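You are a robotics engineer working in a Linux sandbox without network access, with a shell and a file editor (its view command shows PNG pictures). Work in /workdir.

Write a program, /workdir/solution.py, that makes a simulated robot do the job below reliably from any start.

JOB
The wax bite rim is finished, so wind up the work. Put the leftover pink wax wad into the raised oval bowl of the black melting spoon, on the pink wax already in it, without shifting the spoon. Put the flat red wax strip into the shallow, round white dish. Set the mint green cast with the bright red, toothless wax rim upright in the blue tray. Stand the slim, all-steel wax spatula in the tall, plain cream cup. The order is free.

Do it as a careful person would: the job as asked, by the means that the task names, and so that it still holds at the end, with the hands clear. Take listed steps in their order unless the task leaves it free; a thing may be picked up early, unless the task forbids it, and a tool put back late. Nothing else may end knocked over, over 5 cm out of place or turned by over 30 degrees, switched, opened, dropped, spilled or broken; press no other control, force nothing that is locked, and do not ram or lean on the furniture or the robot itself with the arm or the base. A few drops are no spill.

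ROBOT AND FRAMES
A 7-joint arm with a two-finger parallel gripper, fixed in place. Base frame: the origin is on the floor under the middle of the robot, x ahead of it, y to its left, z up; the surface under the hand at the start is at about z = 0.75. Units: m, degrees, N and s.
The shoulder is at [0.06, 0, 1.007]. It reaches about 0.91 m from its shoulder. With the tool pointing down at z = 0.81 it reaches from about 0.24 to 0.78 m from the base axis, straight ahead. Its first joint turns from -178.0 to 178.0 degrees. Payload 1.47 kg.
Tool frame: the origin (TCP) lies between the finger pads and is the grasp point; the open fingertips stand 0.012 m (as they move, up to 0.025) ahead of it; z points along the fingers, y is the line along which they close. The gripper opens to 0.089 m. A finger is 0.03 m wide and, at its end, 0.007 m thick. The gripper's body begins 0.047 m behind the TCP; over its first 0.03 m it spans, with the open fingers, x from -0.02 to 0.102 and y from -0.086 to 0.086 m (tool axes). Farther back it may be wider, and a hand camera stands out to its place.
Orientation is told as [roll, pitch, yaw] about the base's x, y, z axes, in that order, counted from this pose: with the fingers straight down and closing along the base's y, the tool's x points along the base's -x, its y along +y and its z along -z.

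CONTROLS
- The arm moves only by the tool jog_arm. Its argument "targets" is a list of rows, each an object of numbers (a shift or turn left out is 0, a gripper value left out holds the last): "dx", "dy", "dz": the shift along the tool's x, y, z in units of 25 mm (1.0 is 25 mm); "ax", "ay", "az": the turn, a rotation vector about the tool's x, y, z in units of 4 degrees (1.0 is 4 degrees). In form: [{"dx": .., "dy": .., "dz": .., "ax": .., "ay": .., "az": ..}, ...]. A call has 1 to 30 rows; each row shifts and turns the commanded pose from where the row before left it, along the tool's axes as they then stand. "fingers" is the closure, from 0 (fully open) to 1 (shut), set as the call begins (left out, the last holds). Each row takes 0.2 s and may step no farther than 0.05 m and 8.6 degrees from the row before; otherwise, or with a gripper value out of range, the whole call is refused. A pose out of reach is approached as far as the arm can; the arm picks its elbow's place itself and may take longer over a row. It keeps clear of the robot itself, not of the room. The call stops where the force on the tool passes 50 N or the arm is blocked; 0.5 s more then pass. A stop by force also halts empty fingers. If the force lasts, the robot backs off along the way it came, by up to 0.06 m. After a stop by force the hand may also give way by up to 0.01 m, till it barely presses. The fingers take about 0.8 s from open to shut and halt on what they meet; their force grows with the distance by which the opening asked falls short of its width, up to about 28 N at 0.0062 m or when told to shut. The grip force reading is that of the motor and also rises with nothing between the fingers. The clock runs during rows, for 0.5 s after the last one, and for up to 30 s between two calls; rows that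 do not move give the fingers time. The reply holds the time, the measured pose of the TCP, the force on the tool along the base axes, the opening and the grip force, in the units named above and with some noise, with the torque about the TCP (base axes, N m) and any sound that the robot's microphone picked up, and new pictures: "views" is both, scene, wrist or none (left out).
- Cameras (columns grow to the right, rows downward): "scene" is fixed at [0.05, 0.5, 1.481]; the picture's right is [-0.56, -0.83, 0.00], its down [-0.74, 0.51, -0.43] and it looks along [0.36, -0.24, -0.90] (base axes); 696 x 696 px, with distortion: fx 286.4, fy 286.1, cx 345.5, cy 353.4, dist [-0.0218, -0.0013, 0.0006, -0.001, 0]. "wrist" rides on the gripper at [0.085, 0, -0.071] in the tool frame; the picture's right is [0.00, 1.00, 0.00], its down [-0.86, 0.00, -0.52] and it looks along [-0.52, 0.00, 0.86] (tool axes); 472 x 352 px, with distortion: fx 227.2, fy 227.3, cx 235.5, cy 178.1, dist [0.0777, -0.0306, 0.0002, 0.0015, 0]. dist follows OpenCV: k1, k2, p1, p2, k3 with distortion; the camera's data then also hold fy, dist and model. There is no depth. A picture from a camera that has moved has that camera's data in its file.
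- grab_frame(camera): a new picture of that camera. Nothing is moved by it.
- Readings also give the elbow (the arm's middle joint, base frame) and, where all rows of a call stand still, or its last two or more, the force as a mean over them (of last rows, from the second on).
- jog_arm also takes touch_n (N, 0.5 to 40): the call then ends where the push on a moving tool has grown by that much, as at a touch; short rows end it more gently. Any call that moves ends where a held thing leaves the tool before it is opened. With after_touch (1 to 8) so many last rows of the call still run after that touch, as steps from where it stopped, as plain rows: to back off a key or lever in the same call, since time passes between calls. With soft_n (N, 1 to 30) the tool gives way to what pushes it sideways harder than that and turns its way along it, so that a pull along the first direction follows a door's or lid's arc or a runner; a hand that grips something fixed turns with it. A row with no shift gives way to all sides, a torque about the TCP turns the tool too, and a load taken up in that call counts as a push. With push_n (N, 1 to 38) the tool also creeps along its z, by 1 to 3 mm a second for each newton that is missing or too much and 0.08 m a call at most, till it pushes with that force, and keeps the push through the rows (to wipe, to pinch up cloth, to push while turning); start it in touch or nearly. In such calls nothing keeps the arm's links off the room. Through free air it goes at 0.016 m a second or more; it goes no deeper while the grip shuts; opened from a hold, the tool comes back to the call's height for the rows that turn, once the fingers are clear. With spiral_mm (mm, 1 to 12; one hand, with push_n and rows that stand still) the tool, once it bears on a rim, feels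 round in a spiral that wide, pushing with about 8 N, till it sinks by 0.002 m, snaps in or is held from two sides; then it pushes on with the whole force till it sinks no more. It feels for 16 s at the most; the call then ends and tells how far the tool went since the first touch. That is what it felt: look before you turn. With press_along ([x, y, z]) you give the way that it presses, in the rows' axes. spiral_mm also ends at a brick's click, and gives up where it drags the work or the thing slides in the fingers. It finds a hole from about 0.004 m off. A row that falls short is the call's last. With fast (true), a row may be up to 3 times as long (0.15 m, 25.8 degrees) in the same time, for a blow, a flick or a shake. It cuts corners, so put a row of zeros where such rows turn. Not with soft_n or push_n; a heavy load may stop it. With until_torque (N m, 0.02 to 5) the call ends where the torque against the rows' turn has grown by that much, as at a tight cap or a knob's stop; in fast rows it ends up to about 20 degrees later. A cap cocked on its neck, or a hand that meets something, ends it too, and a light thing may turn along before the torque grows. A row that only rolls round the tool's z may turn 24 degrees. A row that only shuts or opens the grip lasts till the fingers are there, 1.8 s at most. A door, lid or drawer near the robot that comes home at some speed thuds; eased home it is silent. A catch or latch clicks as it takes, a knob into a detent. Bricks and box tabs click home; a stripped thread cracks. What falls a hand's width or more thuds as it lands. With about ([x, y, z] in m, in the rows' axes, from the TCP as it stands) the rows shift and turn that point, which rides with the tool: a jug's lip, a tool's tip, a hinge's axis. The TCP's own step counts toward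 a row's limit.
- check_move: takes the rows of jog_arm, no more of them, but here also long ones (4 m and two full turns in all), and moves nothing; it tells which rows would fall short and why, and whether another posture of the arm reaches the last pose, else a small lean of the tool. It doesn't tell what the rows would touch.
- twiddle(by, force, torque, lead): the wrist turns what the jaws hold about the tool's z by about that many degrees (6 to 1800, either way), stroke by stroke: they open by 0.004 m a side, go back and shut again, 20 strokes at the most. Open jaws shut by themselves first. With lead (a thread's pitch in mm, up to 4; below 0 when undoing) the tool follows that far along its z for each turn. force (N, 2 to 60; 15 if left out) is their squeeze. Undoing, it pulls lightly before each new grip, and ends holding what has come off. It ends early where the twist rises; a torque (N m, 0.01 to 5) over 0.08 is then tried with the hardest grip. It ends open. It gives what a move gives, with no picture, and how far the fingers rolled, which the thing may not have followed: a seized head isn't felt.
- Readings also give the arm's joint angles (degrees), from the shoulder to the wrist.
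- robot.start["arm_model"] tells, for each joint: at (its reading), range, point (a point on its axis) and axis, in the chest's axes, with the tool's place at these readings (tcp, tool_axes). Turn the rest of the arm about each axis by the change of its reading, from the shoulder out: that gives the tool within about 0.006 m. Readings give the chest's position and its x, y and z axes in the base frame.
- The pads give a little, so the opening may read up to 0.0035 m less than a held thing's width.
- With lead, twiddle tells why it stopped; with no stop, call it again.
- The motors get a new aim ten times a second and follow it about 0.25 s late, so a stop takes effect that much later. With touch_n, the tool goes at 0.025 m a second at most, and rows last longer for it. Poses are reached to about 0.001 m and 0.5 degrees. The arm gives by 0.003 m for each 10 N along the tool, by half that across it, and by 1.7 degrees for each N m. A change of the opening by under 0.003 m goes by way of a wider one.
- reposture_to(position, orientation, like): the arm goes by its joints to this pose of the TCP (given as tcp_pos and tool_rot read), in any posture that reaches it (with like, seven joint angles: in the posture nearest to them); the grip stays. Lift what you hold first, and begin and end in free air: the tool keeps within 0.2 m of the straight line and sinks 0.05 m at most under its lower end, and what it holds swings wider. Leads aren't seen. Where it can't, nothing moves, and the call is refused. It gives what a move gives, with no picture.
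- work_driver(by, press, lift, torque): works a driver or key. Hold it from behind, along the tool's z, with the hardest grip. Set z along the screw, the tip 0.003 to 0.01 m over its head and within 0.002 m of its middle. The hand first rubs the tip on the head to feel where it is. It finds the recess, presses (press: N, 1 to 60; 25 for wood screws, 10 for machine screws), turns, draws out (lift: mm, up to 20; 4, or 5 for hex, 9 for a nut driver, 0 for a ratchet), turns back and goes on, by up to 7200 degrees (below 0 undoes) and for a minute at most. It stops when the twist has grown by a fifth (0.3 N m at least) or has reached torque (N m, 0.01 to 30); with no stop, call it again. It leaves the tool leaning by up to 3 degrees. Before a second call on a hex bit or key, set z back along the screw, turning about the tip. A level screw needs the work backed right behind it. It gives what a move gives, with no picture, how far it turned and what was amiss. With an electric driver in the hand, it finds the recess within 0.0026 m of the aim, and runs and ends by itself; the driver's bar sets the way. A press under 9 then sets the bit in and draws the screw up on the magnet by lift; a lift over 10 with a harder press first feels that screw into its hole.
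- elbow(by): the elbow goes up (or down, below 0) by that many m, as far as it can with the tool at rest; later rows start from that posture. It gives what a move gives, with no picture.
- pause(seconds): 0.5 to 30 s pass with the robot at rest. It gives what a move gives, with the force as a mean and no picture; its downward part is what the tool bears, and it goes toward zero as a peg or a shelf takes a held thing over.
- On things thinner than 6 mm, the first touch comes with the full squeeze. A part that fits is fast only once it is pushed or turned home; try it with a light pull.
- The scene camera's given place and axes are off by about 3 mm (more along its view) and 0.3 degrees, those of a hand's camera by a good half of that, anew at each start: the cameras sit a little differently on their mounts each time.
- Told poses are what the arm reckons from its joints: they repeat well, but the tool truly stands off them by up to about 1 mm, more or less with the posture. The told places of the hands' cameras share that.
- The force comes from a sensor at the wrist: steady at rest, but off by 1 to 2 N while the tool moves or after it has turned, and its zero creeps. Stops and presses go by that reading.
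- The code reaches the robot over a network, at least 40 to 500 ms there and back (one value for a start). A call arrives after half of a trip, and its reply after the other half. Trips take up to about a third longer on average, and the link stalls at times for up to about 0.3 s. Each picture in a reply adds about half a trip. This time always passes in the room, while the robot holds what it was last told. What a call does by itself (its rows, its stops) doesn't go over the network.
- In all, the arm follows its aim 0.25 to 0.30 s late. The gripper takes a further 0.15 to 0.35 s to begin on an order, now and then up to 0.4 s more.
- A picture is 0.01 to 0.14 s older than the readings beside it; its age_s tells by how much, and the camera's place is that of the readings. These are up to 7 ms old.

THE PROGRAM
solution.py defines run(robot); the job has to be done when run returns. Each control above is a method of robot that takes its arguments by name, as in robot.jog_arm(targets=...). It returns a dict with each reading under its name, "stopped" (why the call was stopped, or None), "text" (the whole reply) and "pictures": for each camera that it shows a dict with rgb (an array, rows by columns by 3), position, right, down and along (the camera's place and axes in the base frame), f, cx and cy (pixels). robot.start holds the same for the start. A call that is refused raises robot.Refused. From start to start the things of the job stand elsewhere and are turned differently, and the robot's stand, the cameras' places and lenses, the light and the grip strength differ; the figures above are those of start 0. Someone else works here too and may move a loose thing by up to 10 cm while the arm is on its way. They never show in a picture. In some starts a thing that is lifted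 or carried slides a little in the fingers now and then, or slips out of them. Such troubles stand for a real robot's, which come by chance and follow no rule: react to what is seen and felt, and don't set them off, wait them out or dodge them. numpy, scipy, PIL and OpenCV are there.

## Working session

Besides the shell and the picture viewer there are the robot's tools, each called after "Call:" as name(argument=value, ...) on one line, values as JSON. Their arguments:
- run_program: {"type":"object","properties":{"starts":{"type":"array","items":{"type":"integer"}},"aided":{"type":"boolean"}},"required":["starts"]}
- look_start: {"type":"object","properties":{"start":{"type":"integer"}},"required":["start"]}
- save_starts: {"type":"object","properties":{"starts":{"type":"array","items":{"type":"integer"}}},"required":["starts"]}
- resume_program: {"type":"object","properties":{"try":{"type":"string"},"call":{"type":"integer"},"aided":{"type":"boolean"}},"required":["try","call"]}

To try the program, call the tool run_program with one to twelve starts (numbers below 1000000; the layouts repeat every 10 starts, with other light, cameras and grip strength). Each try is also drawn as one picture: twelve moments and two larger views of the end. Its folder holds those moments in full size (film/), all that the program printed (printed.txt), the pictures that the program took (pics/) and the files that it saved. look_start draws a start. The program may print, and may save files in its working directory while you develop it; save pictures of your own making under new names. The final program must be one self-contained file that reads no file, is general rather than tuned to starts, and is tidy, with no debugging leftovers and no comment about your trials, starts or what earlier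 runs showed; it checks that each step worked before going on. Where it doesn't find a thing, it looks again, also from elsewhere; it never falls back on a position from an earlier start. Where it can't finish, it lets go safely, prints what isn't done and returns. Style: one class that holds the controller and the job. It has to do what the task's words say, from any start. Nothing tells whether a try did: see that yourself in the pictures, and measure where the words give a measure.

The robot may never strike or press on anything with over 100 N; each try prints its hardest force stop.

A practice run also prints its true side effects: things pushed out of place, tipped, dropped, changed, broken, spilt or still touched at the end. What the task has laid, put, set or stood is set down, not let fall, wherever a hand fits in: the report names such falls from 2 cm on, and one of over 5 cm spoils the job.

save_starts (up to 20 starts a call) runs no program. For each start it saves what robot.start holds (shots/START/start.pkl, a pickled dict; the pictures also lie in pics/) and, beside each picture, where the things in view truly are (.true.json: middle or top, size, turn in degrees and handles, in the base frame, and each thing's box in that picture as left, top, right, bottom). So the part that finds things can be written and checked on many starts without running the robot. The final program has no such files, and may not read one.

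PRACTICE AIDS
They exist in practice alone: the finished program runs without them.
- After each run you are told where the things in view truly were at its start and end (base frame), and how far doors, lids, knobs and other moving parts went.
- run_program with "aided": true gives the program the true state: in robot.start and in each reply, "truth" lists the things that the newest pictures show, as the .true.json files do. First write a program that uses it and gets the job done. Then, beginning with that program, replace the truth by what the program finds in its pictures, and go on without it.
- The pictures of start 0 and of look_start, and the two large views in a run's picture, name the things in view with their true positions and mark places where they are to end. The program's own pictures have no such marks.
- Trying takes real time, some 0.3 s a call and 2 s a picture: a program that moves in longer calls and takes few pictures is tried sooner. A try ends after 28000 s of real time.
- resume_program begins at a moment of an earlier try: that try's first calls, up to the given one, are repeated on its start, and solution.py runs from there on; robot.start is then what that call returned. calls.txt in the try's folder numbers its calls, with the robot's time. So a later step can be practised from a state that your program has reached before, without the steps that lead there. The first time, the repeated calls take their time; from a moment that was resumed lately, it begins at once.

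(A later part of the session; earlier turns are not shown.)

```bash
cd /workdir/dev; ls; wc -l p*.py; cat build.sh; cat p0_head.py p1_geom.py
```

```text
aided_job.py
base.py
bias.py
build.sh
castm.py
data.py
dk.py
ds.py
e2.sh
ed.py
ev.py
ev2.py
ev3.py
ev4.py
ev5.py
ev6.py
ev7.py
ev8.py
geo.py
lc.sh
lg.sh
log.txt
lq.sh
mc.py
mc2.py
mc3.py
mk.py
mont.py
old
p0_head.py
p1_geom.py
p2_motion.py
p3_vision.py
p4_plan.py
p5_job.py
pl.py
pl2.py
sh.py
sp1.py
sp2.py
stats.py
tail.py
tail2.py
tail3.py
tail4.py
tail5.py
tail6.py
v10
v9
wb.py
  117 p0_head.py
  189 p1_geom.py
  175 p2_motion.py
  405 p3_vision.py
  259 p4_plan.py
  384 p5_job.py
   10 pl.py
   10 pl2.py
 1549 total
#!/bin/bash
cd /workdir/dev; cat p0_head.py p1_geom.py p2_motion.py p3_vision.py p4_plan.py p5_job.py $1 > ../solution.py; python3 -m py_compile ../solution.py; wc -l ../solution.py
"""Winds up the wax work at a dental bench: wad, strip, cast and spatula go to their places.

Lengths are in m and angles in degrees. A pose is (position, rotation matrix) of the TCP in the
base frame; a spot is (x, y, heading) of a thing on the bench.
"""
from itertools import product
from types import SimpleNamespace

import cv2
import numpy as np
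from scipy.spatial.transform import Rotation

TABLE = 0.75
UP = np.array([0.0, 0.0, 1.0])

# The robot.
DOWN = np.diag([-1.0, 1.0, -1.0])
CAMERA = np.array([0.085, 0.0, -0.071])
FULL_GAP, FINGER_WIDTH, FINGER_THICKNESS = 0.0893, 0.03, 0.007
TIP_AT_GAP = ([0.0, 0.008, 0.022, 0.036, 0.049, 0.062, 0.076, 0.089],
              [0.0243, 0.0248, 0.025, 0.0245, 0.0229, 0.0203, 0.0168, 0.0121])
HAND_LENGTH, WRIST_OFFSET = 0.247, 0.076
WRIST_REACH = (0.17, 0.638)
MIDDLE_SPIN = 15     # the tool swivels half a turn to either side of this
PITCHES = (-42, 58)  # between these, neither the camera nor the back of the hand meets the bench
HOVER = 0.055        # height over the grasp for the last look
RELEASE = 0.014      # by how much the fingers open to let go
LEAST_ROOM = 0.002   # between the hand and other things, in a grasp
AMPLE_ROOM = 0.015   # and on the way
HIDDEN = 0.008       # a line of sight with less room than this may be blocked
PINCH_COST = 5
ROUNDS, ATTEMPTS = 3, 6

# Things to move: size along and across the heading, and height; the fingertips' height in the grasp,
# the height that a pad must reach under to bite, and the steepest pitch of the hand for carrying.
# A hold is the camera's side, counted from the thing's heading, the grip's shift toward that side,
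# and a cost. Pinches are holds that only serve to draw a thing out of a tight spot. A skewed grip
# turns the thing straight as it shuts.
LOADS = {
    "cast": dict(
        goal="tray", size=(0.060, 0.063, 0.031), tips=0.005, bite=0.015, pitch=30, skews=(0,),
        holds=[(90, 0, 0), (270, 0, 0), (0, -0.007, 0.7), (180, 0.007, 0.7)],
        pinches=[*product((90, 270), (-0.01, 0.01)), (0, -0.018), (180, 0.018)]),
    "strip": dict(
        goal="dish", size=(0.046, 0.012, 0.005), tips=0.0, bite=0.002, pitch=15, skews=(0, -12, 12, -24, 24),
        holds=[(side, shift, 70 * abs(shift)) for side in (0, 180) for shift in (0, -0.01, 0.01, -0.019, 0.019)],
        pinches=[*product((0, 180), (-0.028, 0.028)), *product((90, 270), (0, -0.006, 0.006, -0.012, 0.012))]),
    "wad": dict(
        goal="bowl", size=(0.040, 0.026, 0.020), tips=0.005, bite=0.009, pitch=15, skews=(0, -15, 15),
        holds=[(0, 0, 0), (180, 0, 0), (90, 0, 4), (270, 0, 4)],
        pinches=[*product((0, 180), (-0.014, 0.014)), *product((90, 270), (-0.009, 0.009))]),
    "spatula": dict(
        goal="cup", size=(0.165, 0.006, 0.006), tips=0.0, bite=0.002, pitch=15, skews=(0, -35, 35),
        holds=[(0, 0.04, 0), (180, 0.04, 0), (0, -0.04, 2.5), (180, -0.04, 2.5)],
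        pinches=[*product((0, 180), (0, -0.02, 0.02, -0.055, 0.055))]),
}
# Where they go: heights of the floor and the rim over the bench, and the outer size.
GOALS = {
    "tray": dict(floor=0.004, rim=0.030, size=(0.160, 0.110)),
    "dish": dict(floor=0.003, rim=0.016, size=(0.093, 0.093)),
    "bowl": dict(floor=0.068, rim=0.074, size=(0.066, 0.041)),
    "cup": dict(floor=0.005, rim=0.095, size=(0.067, 0.067)),
}
OFF_BENCH = {"wad", "spatula"}   # in their goals, these no longer lie flat at the bench's level
TIN_OFFSET, TIN_RADIUS, TIN_HEIGHT = 0.094, 0.034, 0.038

# Marks on the upright cast, in mm: toward its front, to its left, up.
CAST_RIM = [(-11, -23.5, 28), (-5, -22.5, 28), (1, -21, 28), (7, -18.5, 28), (13, -15, 28),
            (18, -10, 28), (21, -4, 28), (22, 2, 28), (21.5, 8, 28), (20, 13, 28), (3, 22, 27)]
CAST_MINT = [(-23, -23, 19), (-23, -11, 16), (-24, 0, 16), (-24, 11, 16), (-22, 22, 25), (-11, 22, 26)]
CAST_HALF_BASE = [(-29, 7), (-28, 20), (-20, 29), (-6, 30), (7, 29), (18, 24), (26, 15), (30, 5)]
CAST_PALATE = [(-10, -9, 19), (-11, 9, 19), (2, -6, 19), (2, 8, 19), (-5, 0, 19)]

# The median colour of a wide view of the room in true colours, in the channels of a view.
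ROOM_COLOUR = (0.0, -0.02)

# A fit scores 1 where all of a thing's marks are seen as they should be.
FAINT, LIKELY, FOUND, SURE = 0.25, 0.42, 0.58, 0.8
THINGS = ("cast", "tray", "bowl", "cup", "dish", "wad", "strip", "spatula")   # the plainest first

# The open parts of the desk and of the bench before and beside it, counted from the middle of the
# desk's front edge: (left, right), (front, back).
DESK_LENGTH = 0.80
WORK_AREAS = [((-0.85, 0.28), (-0.275, 0.21)), ((-0.85, 0.40), (0.0, 0.21)), ((-0.85, -0.40), (-0.275, 0.35))]
# What stands on and over the desk, likewise, with (bottom, top) and a radius added all round.
DESK_FITTINGS = {
    "lamp": ((0.062, 0.062), (0.168, 0.168), (0.0, 0.035), 0.043),
    "flame": ((0.062, 0.062), (0.168, 0.168), (0.0, 0.08), 0.012),
    "torch": ((0.32, 0.32), (0.103, 0.103), (0.0, 0.15), 0.028),
    "lighter": ((0.18, 0.25), (0.17, 0.30), (0.0, 0.015), 0.0),
    "left cases": ((-0.33, -0.04), (0.18, 0.50), (0.0, 0.05), 0.0),
    "middle cases": ((-0.04, 0.14), (0.22, 0.50), (0.0, 0.04), 0.0),
    "right cases": ((0.23, 0.40), (0.18, 0.50), (0.0, 0.08), 0.0),
    "piles": ((-0.40, 0.40), (0.27, 0.50), (0.0, 0.20), 0.0),
    "phone": ((-0.45, -0.32), (0.17, 0.50), (0.0, 0.16), 0.0),
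    "shelf": ((-0.42, 0.42), (0.18, 0.50), (0.21, 0.80), 0.0),
    "post": ((0.38, 0.55), (0.17, 0.50), (0.0, 1.50), 0.0),
}


class WaxBench:
    """The controller and the job."""

    def __init__(self, robot):
        self.robot = robot
        self.state = robot.start
        self.shoulder = np.add(robot.start["chest position"], robot.start["arm_model"]["point"][0])
        self.tints = {"wrist": 0.0, "scene": 0.0}
        self.mount_error = np.zeros(3)
        self.spots = {}         # where each thing was last seen
        self.placed = set()     # things seen in their goals
        self.released = set()   # things that have been in the hand
        self.fallen = set()     # things that have slipped out of it and have yet to be set down properly
        self.tumbled = None     # the cast's centre and axes while it is off its base
        self.load = None        # the thing in the hand
        self.grasp = None       # how it was taken

    # ------------------------------------------------------------------ geometry

    @staticmethod
    def wrap(angle):
        return (angle + 180) % 360 - 180

    @staticmethod
    def unit(heading):
        return np.array([np.cos(np.radians(heading)), np.sin(np.radians(heading)), 0.0])

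    @staticmethod
    def heading(vector):
        return np.degrees(np.arctan2(vector[1], vector[0]))

    @staticmethod
    def apart(a, b):
        return np.hypot(a[0] - b[0], a[1] - b[1])

    @staticmethod
    def turn(rotation_vector):
        return Rotation.from_rotvec(rotation_vector, degrees=True).as_matrix()

    @staticmethod
    def point(spot, height=0.0):
        return np.array([spot[0], spot[1], TABLE + height])

    @staticmethod
    def raised(pose, height):
        return pose[0] + UP * height, pose[1]

    @staticmethod
    def tip(gap):
        """How far the fingertips stand ahead of the TCP."""
        return np.interp(gap, *TIP_AT_GAP)

    def azimuth(self, point):
        return self.heading(point[:2] - self.shoulder[:2])

    def attitude(self, facing, lean=(0, 0, 0)):
        """The tool with its camera toward a heading and its fingers swung out along `lean`."""
        return self.turn(np.cross(lean, UP)) @ self.turn(UP * (facing - 180)) @ DOWN

    def facing_and_lean(self, rotation):
        axis = rotation[:, 2]
        lean = self.unit(self.heading(axis)) * np.degrees(np.arccos(np.clip(-axis[2], -1, 1)))
        return self.heading(self.turn(np.cross(UP, lean)) @ rotation[:, 0]), lean

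    def spin(self, pose):
        """The tool's swivel from where its camera stands on the side away from the robot."""
        swivel = self.facing_and_lean(pose[1])[0] - self.azimuth(pose[0])
        return MIDDLE_SPIN + self.wrap(swivel - MIDDLE_SPIN)

    def wrist(self, pose):
        """The wrist's centre and the direction of its bending axis."""
        axis = pose[1][:, 2]
        knuckle = pose[0] - HAND_LENGTH * axis
        across = np.cross(axis, self.shoulder - knuckle)
        across /= np.linalg.norm(across) + 1e-9
        return knuckle + WRIST_OFFSET * np.cross(across, axis), across

    def in_reach(self, pose):
        distance = np.linalg.norm(self.wrist(pose)[0] - self.shoulder)
        return WRIST_REACH[0] < distance < WRIST_REACH[1]

    def on_desk(self, right, back, height=0.0):
        desk = self.spots["desk"]
        return self.point(desk, height) + right * self.unit(desk[2]) + back * self.unit(desk[2] + 90)

    def on_bench(self, places, margin=0.0):
        """Which places lie in the open part of the bench, by a margin."""
        desk = self.spots["desk"]
        right, back = np.moveaxis((places[..., :2] - desk[:2]) @ self.turn(UP * desk[2])[:2, :2], -1, 0)
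        return np.any([(a + margin < right) & (right < b - margin) & (c + margin < back) & (back < d - margin)
                       for (a, b), (c, d) in WORK_AREAS], axis=0)

    def lies_in(self, name, holder):
        """Whether a thing's outline is within the rim of the tray or the dish."""
        if holder not in self.spots or holder not in ("tray", "dish"):
            return False
        spot, middle = self.spots[name], self.spots[holder]
        outline = self.rings(LOADS[name]["size"], 2, [0], 0)[0] @ self.turn(UP * spot[2]).T + self.point(spot)
        local = ((outline - self.point(middle)) @ self.turn(UP * middle[2]))[:, :2] / GOALS[holder]["size"]
        return np.linalg.norm(local, np.inf if holder == "tray" else 2, axis=1).max() < 0.47

    def ground(self, name):
        """The height over the bench of what a thing lies on."""
        return sum(GOALS[holder]["floor"] for holder in ("tray", "dish") if self.lies_in(name, holder))

    # ------------------------------------------------------------------ clearance

    def obstacles(self, without=()):
        """Upright rounded boxes as rows of: centre (3), heading, half sizes (3), radius."""
        boxes, heaped = [], self.released - {self.load, *without}

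        def add(foot, heading, length, width, height, radius=0.0):
            boxes.append([*(foot + UP * height / 2), heading,
                          length / 2 - radius, width / 2 - radius, height / 2, radius])

        for name, spot in self.spots.items():
            if name in without or name == self.load or name in self.placed & OFF_BENCH:
                continue
            foot, along, across = self.point(spot), self.unit(spot[2]), self.unit(spot[2] + 90)
            if name == "desk":
                for right, back, height, radius in DESK_FITTINGS.values():
                    add(self.on_desk(np.mean(right), np.mean(back), height[0]), spot[2],
                        np.ptp(right) + 2 * radius, np.ptp(back) + 2 * radius, np.ptp(height), radius)
            elif name in LOADS:
                length, width, height = LOADS[name]["size"]
                add(foot, spot[2], length, width, width if name == "cast" and self.tumbled else height, width / 3)
            elif name == "tray":
                (length, width), rim = GOALS[name]["size"], GOALS[name]["rim"]
                for side in (-0.5, 0.5):
                    add(foot + side * (length - 0.008) * along, spot[2], 0.008, width, rim)
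                    add(foot + side * (width - 0.008) * across, spot[2], length, 0.008, rim)
            elif name == "dish":
                (width, _), rim = GOALS[name]["size"], GOALS[name]["rim"]
                for side in range(0, 360, 30):
                    add(foot + (width / 2 - 0.003) * self.unit(side), side, 0.006, width / 4, rim)
            elif name == "bowl":
                (length, width), rim = GOALS[name]["size"], GOALS[name]["rim"]
                heap = 0.016 * ("wad" in heaped)
                add(foot + UP * (rim - 0.016), spot[2], length, width, 0.016 + heap, width / 2)
                add(foot - 0.055 * along + UP * TIN_HEIGHT, spot[2], 0.055, 0.012, rim - TIN_HEIGHT)
                add(foot - TIN_OFFSET * along, 0, 2 * TIN_RADIUS, 2 * TIN_RADIUS, TIN_HEIGHT, TIN_RADIUS)
            else:
                (width, _), rim = GOALS[name]["size"], GOALS[name]["rim"]
                add(foot, 0, width, width, rim, width / 2)
                if "spatula" in heaped:
                    add(foot + UP * rim, 0, 0.13, 0.13, 0.075, 0.065)
        return np.reshape(boxes, (-1, 8))

    def hand_balls(self, gap):
        """The hand as rows of: centre (3) in the tool frame, radius."""
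        tip, pad = self.tip(gap), gap / 2
        balls = [(0, 0, -0.074, 0.028), (-0.043, 0, -0.102, 0.03), (0.092, 0, -0.085, 0.026),
                 (0.06, 0, -0.11, 0.015), (0, 0, -0.18, 0.05), (0, 0, -HAND_LENGTH, 0.052)]
        for side in (-1, 1):
            for x, (back, radius) in product((-0.011, 0, 0.011),
                                             ((0.004, 0.0045), (0.014, 0.006), (0.027, 0.007))):
                balls.append((x, side * (pad + radius), tip - back, radius))
            balls += [(0, side * (pad + 0.011), tip - 0.044, 0.016),
                      (0, side * (pad + 0.018), tip - 0.06, 0.018),
                      (0, side * (0.042 + 0.28 * gap), -0.066, 0.02),
                      (0, side * 0.027, -0.074, 0.028), (0, side * 0.02, -0.105, 0.036),
                      (0, side * 0.018, -0.14, 0.038)]
        return np.array(balls)

    def all_balls(self):
        """The hand with what it holds, or else at any opening."""
        if self.load:
            return np.vstack([self.hand_balls(self.gap), self.load_balls(self.grasp)])
        return np.vstack([self.hand_balls(FULL_GAP), self.hand_balls(0.02)])

    @staticmethod
    def load_balls(grasp):
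        """The thing as a grasp holds it, in the same form."""
        length, width, height = LOADS[grasp.name]["size"]
        radius = height / 2
        centre, axes = grasp.load_pose
        grid = product(np.linspace(-1, 1, int(length / height) + 1) * (length / 2 - radius),
                       (radius - width / 2, width / 2 - radius))
        return np.array([[*(centre + axes @ (x, y, 0)), radius] for x, y in grid])

    @staticmethod
    def outside(a, b):
        """The signed distance from a corner's solid, given the distances beyond its two faces."""
        return np.hypot(np.maximum(a, 0), np.maximum(b, 0)) + np.minimum(np.maximum(a, b), 0)

    def distances(self, points, boxes):
        """How far each point is beside each box, and how far over or under it."""
        x, y, z = np.moveaxis(points[..., None, :] - boxes[:, :3], -1, 0)
        cos, sin = np.cos(np.radians(boxes[:, 3])), np.sin(np.radians(boxes[:, 3]))
        level = self.outside(abs(x * cos + y * sin) - boxes[:, 4], abs(y * cos - x * sin) - boxes[:, 5])
        return level - boxes[:, 7], abs(z) - boxes[:, 6]

    def clearance(self, poses, balls, boxes):
        """The least distance between the boxes and the balls, with the wrist, at these poses."""
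        centres = []
        for pose in poses:
            wrist, across = self.wrist(pose)
            centres += [pose[0] + balls[:, :3] @ pose[1].T, wrist + np.outer((-0.06, 0, 0.06), across)]
        radii = np.tile(np.append(balls[:, 3], [0.052] * 3), len(poses))
        return (self.outside(*self.distances(np.vstack(centres), boxes)) - radii[:, None]).min(initial=np.inf)

    @staticmethod
    def headroom(poses, balls):
        """The least height of the balls over the bench."""
        return min((p[2] + balls[:, :3] @ r[2] - balls[:, 3]).min() for p, r in poses) - TABLE
```

```bash
cd /workdir/dev; cat p2_motion.py
```

```text
    # ------------------------------------------------------------------ motion

    @property
    def pose(self):
        rotation = Rotation.from_euler("xyz", self.state["tool_rot"], degrees=True)
        return np.array(self.state["tcp_pos"]), rotation.as_matrix() @ DOWN

    @property
    def gap(self):
        return self.state["finger_gap"]

    @staticmethod
    def rows(poses):
        """The rows of jog_arm that lead from the first pose through the others."""
        rows = []
        for (p, r), (next_p, next_r) in zip(poses, poses[1:]):
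            shift = r.T @ (next_p - p) / 0.025
            turn = Rotation.from_matrix(r.T @ next_r).as_rotvec(degrees=True) / 4
            rows.append(dict(zip(("dx", "dy", "dz", "ax", "ay", "az"), map(float, (*shift, *turn)))))
        return rows

    def line(self, start, end, pace, near_sweep=0.0, bend=np.zeros((2, 3))):
        """Eased poses along a line; the tool swivels the way that is nearest near_sweep."""
        (facing, lean), (end_facing, end_lean) = (self.facing_and_lean(p[1]) for p in (start, end))
        sweep = near_sweep + self.wrap(end_facing - facing - near_sweep)
        knots = np.linspace(start[0], end[0], len(bend)) + bend
        steps = int(max(np.linalg.norm(np.diff(knots, axis=0), axis=1).sum() / 0.045,
                        (abs(sweep) + np.linalg.norm(end_lean - lean)) / 7.8) / pace) + 1
        positions, shares = self.spread(knots, 2 * steps + 1), np.linspace(0, 1, 2 * steps + 1)
        return [(positions[i], self.attitude(facing + shares[i] * sweep, lean + shares[i] * (end_lean - lean)))
                for i in (*range(1, 2 * steps, 2), 2 * steps)]

    def spin_now(self):
        by_joint = -self.state["joint angles"][6]
        return by_joint + self.wrap(self.spin(self.pose) - by_joint)

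    def detour(self, start, end):
        """The sideways bend that best keeps a load over bare bench, where a slip does no harm."""
        normal = self.unit(self.heading(end - start) + 90)
        bends = np.array([np.outer((0, a, (a + b) / 2, b, 0), normal)
                          for a, b in product(np.linspace(-0.18, 0.18, 13), repeat=2)])
        tracks = np.linspace(start, end, 41) + [self.spread(bend, 41) for bend in bends]
        beside = self.distances(tracks, self.obstacles())[0].min(-1) - LOADS[self.load]["size"][1] / 2
        radius = np.linalg.norm((tracks - self.shoulder)[..., :2], axis=2)
        risk = (self.ramp(beside, 0.035, -0.005) + ~self.on_bench(tracks, 0.06) + 3 * ~self.on_bench(tracks, 0.03)
                + 3 * (radius > max(radius[0, 0], radius[0, -1], 0.62) + 0.01))
        lengths = np.linalg.norm(np.diff(tracks, axis=1), axis=2)
        return bends[(lengths * (1 + 10 * risk[:, 1:])).sum(1).argmin()]

    @staticmethod
    def spread(knots, count):
        """So many evenly spaced values along a chain of vectors."""
        shares = np.linspace(0, len(knots) - 1, count)
        return np.transpose([np.interp(shares, range(len(knots)), values) for values in knots.T])

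    def route(self, end):
        """The way up, and the way across and down to a pose, nowhere higher than the things call for."""
        start, pace = self.pose, 0.7 if self.load else 1.0
        sweep = self.spin(end) - self.spin_now() + self.wrap(self.azimuth(end[0]) - self.azimuth(start[0]))
        balls, boxes = self.all_balls(), self.obstacles()

        def room(pose):
            slack = WRIST_REACH[1] + 0.02 - np.linalg.norm(self.wrist(pose)[0] - self.shoulder)
            return min(self.clearance([pose], balls, boxes), self.headroom([pose], balls), slack, AMPLE_ROOM)

        def lift(pose):
            rises = np.linspace(0, 0.55, 24) ** 2 if room(pose) < AMPLE_ROOM else [0]
            return max(rises, key=lambda rise: room(self.raised(pose, rise)) - 0.01 * rise)

        lowest = TABLE + (0.05 if all(goal in self.spots for goal in GOALS) else 0.22)
        first, last = (self.raised(pose, max(0.0, lowest - pose[0][2])) for pose in (start, end))
        inward = np.outer((0, -0.7, -1, -0.7, 0), self.unit(self.azimuth((start[0] + end[0]) / 2)))
        bends, paths = [self.detour(start[0], end[0])] if self.load else [], []
        for bend in bends + [0 * inward, 0.05 * inward, 0.1 * inward]:
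            path = [first] + self.line(first, last, pace, sweep, bend)
            steps = abs(np.subtract.outer(range(len(path)), range(len(path))))
            lifts, heights = np.array([(lift(pose), pose[0][2]) for pose in path]).T
            # The arm cuts corners, so a pose's neighbours are lifted too, though not over its height.
            shared = np.minimum(lifts, lifts + heights - heights[:, None]) - 0.02 * np.maximum(steps - 2, 0)
            path = [*map(self.raised, path, shared.max(1))]
            paths.append((min(map(room, path)), path))
            if paths[-1][0] > 0.8 * AMPLE_ROOM:
                break
        path = max(paths, key=lambda rated: rated[0])[1]
        rise = self.line(start, path[0], pace) if path[0][0][2] > start[0][2] + 0.001 else []
        sink = self.line(path[-1], end, pace) if path[-1][0][2] > end[0][2] + 0.001 else []
        return rise, path[1:] + sink

    def jog(self, rows, **options):
        """One call of jog_arm. Where the fingers have met, the load is taken to lie under the hand."""
        self.state = self.robot.jog_arm(targets=rows, **options)
        if self.load and self.gap < 0.001:
            self.fallen.add(self.load)
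            self.lose_load()

    def lose_load(self):
        (position, rotation), (centre, axes) = self.pose, self.grasp.load_pose
        self.spots[self.load] = np.append((position + rotation @ centre)[:2], self.heading(rotation @ axes[:, 0]))
        self.released.add(self.load)
        self.load = None

    def follow(self, poses, **options):
        """Runs through the poses. Returns whether the last one was reached with nothing amiss."""
        rows, load = [], self.load
        for row in self.rows([self.pose] + poses):
            parts = int(max(np.linalg.norm([row[k + a] for a in "xyz"]) for k in "da") / 1.99) + 1
            rows += [{key: value / parts for key, value in row.items()}] * parts
        for first in range(0, len(rows), 30):
            self.jog(rows[first:first + 30], **options)
            if self.state["stopped"] or self.load != load:
                return False
        return self.miss(poses[-1]) < 0.012

    def miss(self, pose, here=None):
        """How far the tool is off a pose, with a turn counted at a hand's length."""
        here = here or self.pose
        angle = Rotation.from_matrix(here[1].T @ pose[1]).magnitude()
        return max(np.linalg.norm(here[0] - pose[0]), 0.1 * angle)

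    def slide(self, pose, pace=0.5, **options):
        return self.follow(self.line(self.pose, pose, pace), **options)

    def shift(self, vector, pace=0.5, **options):
        return self.slide((self.pose[0] + vector, self.pose[1]), pace, **options)

    def travel(self, pose, gap=FULL_GAP):
        """Goes to a pose by a free route. An empty hand opens to the gap once it has risen."""
        rise, onward = self.route(pose)
        if self.load or abs(self.gap - gap) < 0.003:
            return self.follow(rise + onward)
        return (not rise or self.follow(rise)) and self.follow(onward, fingers=self.closure(gap))

    def can_travel(self, pose, onward):
        path = sum(self.route(pose), [])
        path = path[::-(len(path) // 28 + 1)][::-1] + [onward]
        return "would fall short" not in self.robot.check_move(targets=self.rows([self.pose] + path))

    def lookout(self, azimuth, radius=0.52):
        """A high pose, clear of everything, from which the hand camera overlooks the bench."""
        rotation = self.attitude(azimuth, 30 * self.unit(azimuth))
        return self.point(self.shoulder, 0.43) + radius * self.unit(azimuth) - rotation @ CAMERA, rotation

    def right_posture(self):
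        """Where the elbow has drifted aside or the wrist has flipped, undoes that high over the bench."""
        azimuth, joints = self.azimuth(self.pose[0]), self.state["joint angles"]
        if abs(joints[2]) > 55 or abs(joints[4]) > 100:
            position, rotation = self.lookout(azimuth)
            self.travel((position, rotation))
            angles = Rotation.from_matrix(rotation @ DOWN).as_euler("xyz", degrees=True)
            try:
                self.state = self.robot.reposture_to(position=position.tolist(), orientation=angles.tolist(),
                                                     like=[float(azimuth), -20, 0, 125, 0, 45, 0])
            except self.robot.Refused:
                self.state = self.robot.elbow(by=0.2)

    def feel(self, vector, force, step=0.0015):
        """Creeps along a vector. Returns whether it ended at a touch."""
        position, rotation = self.pose
        count = int(np.linalg.norm(vector) / step) + 1
        self.follow([(position + vector * (i + 1) / count, rotation) for i in range(count)], touch_n=force)
        return bool(self.state["stopped"])

    @staticmethod
    def closure(gap):
        return float(np.clip(1 - gap / FULL_GAP, 0, 1))

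    def set_gap(self, gap):
        """Moves the fingers and waits till they rest."""
        self.jog([{}] * 3, fingers=self.closure(gap))
        for _ in range(4):
            before = self.gap
            self.jog([{}])
            if abs(self.gap - before) < 0.0006:
                break
```

```bash
cd /workdir/dev; cat p4_plan.py
```

```text
    # ------------------------------------------------------------------ planning

    @staticmethod
    def crowding(room):
        """The cost of having so little room."""
        return 100 * max(0.0, 0.02 - room) + 1500 * max(0.0, 0.006 - room)

    def strain(self, pose):
        """The cost of the tool's swivel; near its ends the elbow swings out to help."""
        spin = abs(self.spin(pose))
        return (spin / 200) ** 2 + 1.5 * self.ramp(spin, 135, 185)

    def viewpoint(self, target, distance, spin, slant):
        """A free pose from which the hand camera looks down on the target, near the given spin and slant."""
        balls, boxes = self.all_balls(), self.obstacles()
        sight = self.turn([0, -16 if self.load else -22, 0])[:, 2]
        outward, wanted = self.azimuth(target), self.attitude(0, slant)[:, 2]
        options = []
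        for turn, lean, rise in product(np.clip(spin + np.arange(-180, 181, 30), -150, 150),
                                        (0, 10, 20, 30, 40), (0.0, 0.04, 0.08)):
            for toward in {outward, outward + turn * (lean > 0)}:
                rotation = self.attitude(outward + turn, lean * self.unit(toward) + slant)
                pose = target - rotation @ (CAMERA + (distance + rise) * sight), rotation
                askew = np.degrees(np.linalg.norm(rotation @ sight - wanted))
                flat = self.ramp(-rotation[2, 2], 0.85, 0.6)
                cost = abs(turn - spin) / 90 + (lean if self.load else askew) / 20 + 15 * rise + 3 * flat
                options.append((cost + 50 * (not self.in_reach(pose)), pose))
        best = None
        for cost, pose in sorted(options, key=lambda option: option[0]):
            if best and cost > best[0]:
                break
            cost += self.crowding(self.clearance([pose], balls, boxes) - 0.005)
            if best is None or cost < best[0]:
                best = cost, pose
        return best[1]

    def grips(self, name):
        """All ways to put the fingers round a thing, whatever stands near it."""
        spec, spot = LOADS[name], self.spots[name]
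        foot = self.point(spot, self.ground(name))
        leans = [(0, 0)] + [(side * pitch, 0) for pitch in (10, 15, 22, 30, 40, 50, 60) for side in (1, -1)]
        if spec["tips"]:
            leans += [(5, 0), (-5, 0), *product([0], (5, -5, 10, -10))]
        holds = spec["holds"] + [(side, shift, PINCH_COST + 70 * abs(shift)) for side, shift in spec["pinches"]]
        for (side, shift, cost), skew, (pitch, roll) in product(holds, spec["skews"], leans):
            facing = spot[2] + side + skew
            length, width = np.roll(spec["size"][:2], side // 90)
            rotation = self.attitude(facing, pitch * self.unit(facing) + roll * self.unit(facing + 90))
            firm = cost < PINCH_COST and abs(pitch) <= spec["pitch"]
            tips = spec["tips"] if firm else min(spec["tips"], 0.002)
            # Pitched fingers bite only over a stretch behind and before their lower corner.
            depth, slope = spec["bite"] - tips, np.tan(np.radians(abs(pitch))) + 1e-9
            behind, before = depth * slope, min(depth / slope, FINGER_WIDTH)
            if abs(shift) > (length + behind + before) / 2 - 0.008:
                continue
            corner = (foot + shift * self.unit(facing - skew)
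                      - np.sign(pitch) * (before - behind) / 2 * self.unit(facing)
                      + UP * (tips + (width / 2 + FINGER_THICKNESS) * abs(rotation[2, 1])))
            position = corner + rotation @ (np.sign(pitch) * FINGER_WIDTH / 2, 0, -self.tip(width))
            middle = foot + UP * spec["size"][2] / 2 + shift * (self.unit(facing - skew) - self.unit(facing))
            yield SimpleNamespace(
                cost=max(cost, PINCH_COST * (not firm)) + abs(skew) / 12 + abs(pitch) / 7 + abs(roll) / 2.5,
                name=name, pose=(position, rotation), width=width, skew=skew, firm=firm,
                load_pose=(rotation.T @ (middle - position), rotation.T @ self.turn(UP * (spot[2] + skew))))

    def righting_pitch(self, axes):
        """For a cast held with these axes: the least tilt that pitching the hand can leave, and that pitch."""
        upright = self.heading((-axes[2, 2], axes[0, 2]))
        return min((abs(self.wrap(pitch - upright)), pitch) for pitch in (*PITCHES, np.clip(upright, *PITCHES)))

    def righting_grips(self):
        """Grips on the base of the tumbled cast, along the axis that it has turned about."""
        (centre, axes), width = self.tumbled, LOADS["cast"]["size"][1]
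        for side, pitch, shift, depth in product(range(0, 360, 15), np.linspace(*PITCHES, 6),
                                                 (0, -0.01, 0.01), (0.012, 0.005, -0.002)):
            facing = self.heading(axes[:, 2]) + side
            rotation = self.attitude(facing, pitch * self.unit(facing))
            position = centre - 0.007 * axes[:, 2] + rotation @ (shift, 0, depth - self.tip(width))
            held = rotation.T @ axes
            if abs(held[1, 2]) < 0.2 and self.headroom([(position, rotation)], self.hand_balls(width)) > 0.006:
                yield SimpleNamespace(
                    cost=self.righting_pitch(held)[0] / 5 + 10 * abs(held[1, 2]) + abs(pitch) / 30
                    + 150 * (abs(shift) - depth),
                    name="cast", pose=(position, rotation), width=width, skew=0, firm=False,
                    load_pose=(rotation.T @ (centre - position), held))

    def grasps(self, name, failed):
        """The grips that there is room for, with opening and approach. Those like a failed one cost more."""
        boxes, options = self.obstacles(without=[name]), []
        boxes = boxes[self.distances(self.point(self.spots[name]), boxes)[0] < 0.3]
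        grips = self.righting_grips() if name == "cast" and self.tumbled else self.grips(name)
        for grip, play in product(grips, (0.026, 0.018, 0.011)):
            position, rotation = grip.pose
            over = position - HOVER * rotation[:, 2], rotation
            gap = min(grip.width + play + 0.0005 * abs(grip.skew), FULL_GAP)
            hand = self.hand_balls(gap)
            if not (self.in_reach(grip.pose) and self.in_reach(over)
                    and self.headroom([grip.pose], hand[hand[:, 2] < -0.03]) > 0.004):
                continue
            halfway = (position + over[0]) / 2, rotation
            approach = [halfway, over, self.raised(over, 0.025), self.raised(over, 0.05)]
            shutting = np.vstack([self.hand_balls(opening) for opening in np.linspace(grip.width, gap, 3)]
                                 + [self.load_balls(grip)] * bool(grip.skew))
            room = min(self.clearance(approach, hand, boxes), self.clearance([grip.pose], shutting, boxes))
            if room > LEAST_ROOM:
                hidden = self.sight_room(name, position + rotation @ CAMERA, self.spots[name])[0] < HIDDEN
                cost = (grip.cost + self.crowding(room) + hidden + 80 * (0.026 - play) + self.strain(over)
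                        + sum(self.ramp(self.miss(grip.pose, other.pose), 0.08, 0) for other in failed))
                options.append(SimpleNamespace(**{**vars(grip), "cost": cost, "over": over, "gap": gap}))
        return options

    def set_downs(self):
        """Ways to set the held thing down in its goal: cost, last pose and the pose over it."""
        name, (centre, axes) = self.load, self.grasp.load_pose
        goal = LOADS[name]["goal"]
        spec, spot = GOALS[goal], self.spots[goal]
        outward = self.azimuth(spot)
        # Each way: the thing's heading, its lean, its middle's shift from the goal's middle; a cost.
        if name == "spatula":
            flip = 180 * (centre @ axes[:, 0] > 0)
            ways = [(outward + a + flip, 72 * self.unit(outward + a), 0.015 * self.unit(outward + a), 0)
                    for a in (-105, -90, -75, -60, -45, -20, 0, 20, 45, 60, 75, 90, 105)]
        elif name == "wad":
            ways = [(spot[2] + side + a, np.zeros(3), 0, abs(a) / 10)
                    for side in (0, 180) for a in (0, -12, 12, -24, 24)]
        elif name == "strip":
            offset = 0.3 * (centre - (0, 0, self.tip(self.gap))) @ axes[:, 0]
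            ways = [(outward + a, lean * self.unit(outward),
                     offset * self.unit(outward + a) - back * self.unit(outward), lean / 5 + 50 * back)
                    for a in range(-180, 180, 30) for lean in range(0, 41, 5) for back in (0, 0.008)]
        else:
            ways = [(spot[2] + a, lean * self.unit(outward), shift * self.unit(spot[2]), lean / 2 + 40 * abs(shift))
                    for a in range(0, 360, 15) for lean in (0, 6, 12) for shift in (0, -0.02, 0.02)]
        load, hand = self.load_balls(self.grasp), self.hand_balls(min(self.gap + RELEASE, FULL_GAP))
        boxes, options = self.obstacles(without={goal} & {"bowl", "cup"}), []
        for heading, lean, shift, cost in ways:
            rotation = self.turn(np.cross(lean, UP)) @ self.turn(UP * heading) @ axes.T
            position = self.point(spot) + shift - rotation @ centre
            position[2] += spec["floor"] - self.headroom([(position, rotation)], load)
            last = position, rotation
            over = self.raised(last, spec["rim"] - spec["floor"] + 0.016)
            if name == "spatula":
                over = over[0] + 0.8 * shift + UP * 0.012, rotation
                cost += 10 * abs(np.linalg.norm(self.wrist(last)[0] - self.shoulder) - 0.42)
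            if self.in_reach(last) and self.in_reach(over):
                room = self.clearance([over, last], np.vstack([hand, load]), boxes)
                cost += self.crowding(room) + self.strain(last) + abs(self.spin(last) - self.spin_now()) / 200
                if room > 0:
                    options.append(SimpleNamespace(cost=cost, pose=last, over=over))
        return options

    def ways_out(self):
        """Ways to draw the held thing, low and level, to where it lies free."""
        start, balls, boxes, options = self.pose, self.all_balls(), self.obstacles(), []
        least = min(self.clearance([start], balls, boxes), LEAST_ROOM) - 0.001
        load, hand = self.load_balls(self.grasp), self.hand_balls(min(self.gap + RELEASE, FULL_GAP))
        for lift, side, distance in product((0.004, 0.02, 0.045), range(0, 360, 20), (0.03, 0.055, 0.08, 0.11)):
            lifted, last = self.raised(start, lift), (start[0] + distance * self.unit(side), start[1])
            over = self.raised(last, lift)
            places = last[0] + load[:, :3] @ last[1].T
            if not (self.in_reach(self.raised(last, HOVER)) and self.on_bench(places, 0.015).all()):
                continue
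            rooms = [self.clearance([(p, start[1])], balls, boxes) for p in np.linspace(lifted[0], over[0], 8)]
            rooms += [self.clearance([self.raised(last, rise)], hand, boxes) for rise in (0, 0.025, 0.05, 0.075)]
            free = (self.distances(places, boxes[boxes[:, 2] < TABLE + 0.2])[0] - load[:, 3:]).min()
            if min(rooms) > least:
                cost = np.mean([*map(self.crowding, rooms)]) + 150 * max(0.0, 0.05 - free) + 10 * (distance + lift)
                options.append(SimpleNamespace(cost=cost, pose=last, over=over, lifted=lifted))
        return options

    def ways_upright(self):
        """Ways to set the held cast on the bare bench, as near to upright as the hand can bring it."""
        (centre, axes), boxes, options = self.grasp.load_pose, self.obstacles(), []
        hand, pitch = self.hand_balls(FULL_GAP), self.righting_pitch(axes)[1]
        for side, distance, spin in product(range(0, 360, 30), (0.04, 0.1, 0.16, 0.22), range(-150, 181, 30)):
            place = self.point(self.spots["cast"]) + distance * self.unit(side)
            outward = self.azimuth(place)
            rotation = self.attitude(outward + spin, pitch * self.unit(outward + spin))
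            sunk = place - rotation @ centre, rotation
            last = self.raised(sunk, -self.headroom([sunk], self.all_balls()))
            over = self.raised(last, 0.04)
            free = self.distances(place, boxes)[0].min()
            if free > 0.05 and self.on_bench(place, 0.07) and self.in_reach(self.raised(last, HOVER)):
                room = self.clearance([last, over], hand, boxes)
                cost = (self.crowding(room) + self.strain(last) + abs(self.spin(last) - self.spin_now()) / 200
                        + 50 * max(0.0, 0.1 - free) + 5 * distance - rotation[:, 2] @ self.unit(outward))
                if room > LEAST_ROOM:
                    options.append(SimpleNamespace(cost=cost, pose=last, over=over))
        return options

    def nudges(self):
        """Ways for shut fingers to push the tumbled cast off the rim it leans on, or off its edge."""
        (centre, axes), boxes, options = self.tumbled, self.obstacles(without=["cast"]), []
        if axes[2, 2] > 0.55:
            toward, behind, height = self.heading(axes[:, 2]), 0.06, 0.035
        elif -0.4 < axes[2, 2] < 0.15:
            toward, behind, height = self.heading(-axes[:, 2]), 0.04, 0.046
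        else:
            return []
        landing = self.point(centre) + (0.075 - behind) * self.unit(toward)
        if self.distances(landing, boxes)[0].min() < 0.025 or not self.on_bench(landing, 0.03):
            return []
        stroke, hand = 0.048 * self.unit(toward), self.hand_balls(0)
        for side, lean in product(range(0, 360, 90), (0, 10, 20, 30)):
            rotation = self.attitude(toward + side, lean * self.unit(self.azimuth(centre)))
            sunk = self.point(centre) - behind * self.unit(toward) - 0.02 * rotation[:, 2], rotation
            first = self.raised(sunk, height - self.headroom([sunk], hand))
            over, last = self.raised(first, 0.04), (first[0] + stroke, rotation)
            room = self.clearance([over, first, last], hand, boxes)
            if room > LEAST_ROOM and self.in_reach(first) and self.in_reach(last):
                cost = self.crowding(room) + self.strain(first) + lean / 7 + (side % 180 == 0)
                options.append(SimpleNamespace(cost=cost, pose=first, over=over, stroke=stroke))
        return options

    def strokes(self, name):
        """The shifts along the bench that leave a thing with the most room: (cost, shift)."""
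        spot, (length, width, _) = self.spots[name], LOADS[name]["size"]
        spine = self.point(spot) + np.outer(np.linspace(-0.5, 0.5, 9), length * self.unit(spot[2]))
        boxes, rated = self.obstacles(without=[name]), []
        for side, distance in product(range(0, 360, 30), (0.02, 0.035, 0.05, 0.075)):
            shift = distance * self.unit(spot[2] + side)
            beside, above = self.distances(spine + shift, boxes[boxes[:, 2] < TABLE + 0.2])
            if self.outside(beside, above).min() > width / 2 and self.on_bench(spine + shift, 0.015).all():
                rated.append((200 * np.maximum(0.06 + width / 2 - beside.min(1), 0).mean(), shift))
        return sorted(rated, key=lambda stroke: stroke[0])

    def drags(self, name):
        """Ways to press the shut fingers on one end of a thing that they can't get round, and draw it clear."""
        spot, (length, _, height), options = self.spots[name], LOADS[name]["size"], []
        boxes, hand, strokes = self.obstacles(without=[name]), self.hand_balls(0), self.strokes(name)
        for end, reach, askew, lean, side in product((0, 180), (0.2, 0.33), (0, -30, 30, -55, 55),
                                                     (0, 15, 30, 45), range(0, 360, 90)):
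            toward = spot[2] + end + askew
            rotation = self.attitude(toward + side, lean * self.unit(toward))
            edge = *(-np.sign(rotation[2, :2].round(2)) * (FINGER_WIDTH / 2, FINGER_THICKNESS)), self.tip(0)
            place = self.point(spot, self.ground(name) + height) - reach * length * self.unit(spot[2] + end)
            first = place - rotation @ edge, rotation
            over = self.raised(first, 0.04)
            if not (self.in_reach(first) and self.clearance([over, first], hand, boxes) > LEAST_ROOM):
                continue
            for cost, stroke in strokes:
                path = [(first[0] + share * stroke, rotation) for share in np.linspace(0, 1, 5)]
                room = self.clearance([over, *path, self.raised(path[-1], 0.04)], hand, boxes)
                if room > LEAST_ROOM:
                    options.append(SimpleNamespace(
                        cost=cost + self.crowding(room) + self.strain(first) + lean / 15 + abs(askew) / 60,
                        pose=self.raised(first, -0.006), over=over, stroke=stroke))
                    break
        return options

    def first_in_reach(self, options):
        """The cheapest of the options that the arm can get to."""
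        options = sorted(options, key=lambda option: option.cost)
        for _ in range(12):
            if not options or self.can_travel(options[0].over, options[0].pose):
                return options[0] if options else None
            options = [option for option in options if self.miss(option.pose, options[0].pose) > 0.008]
        return None
```

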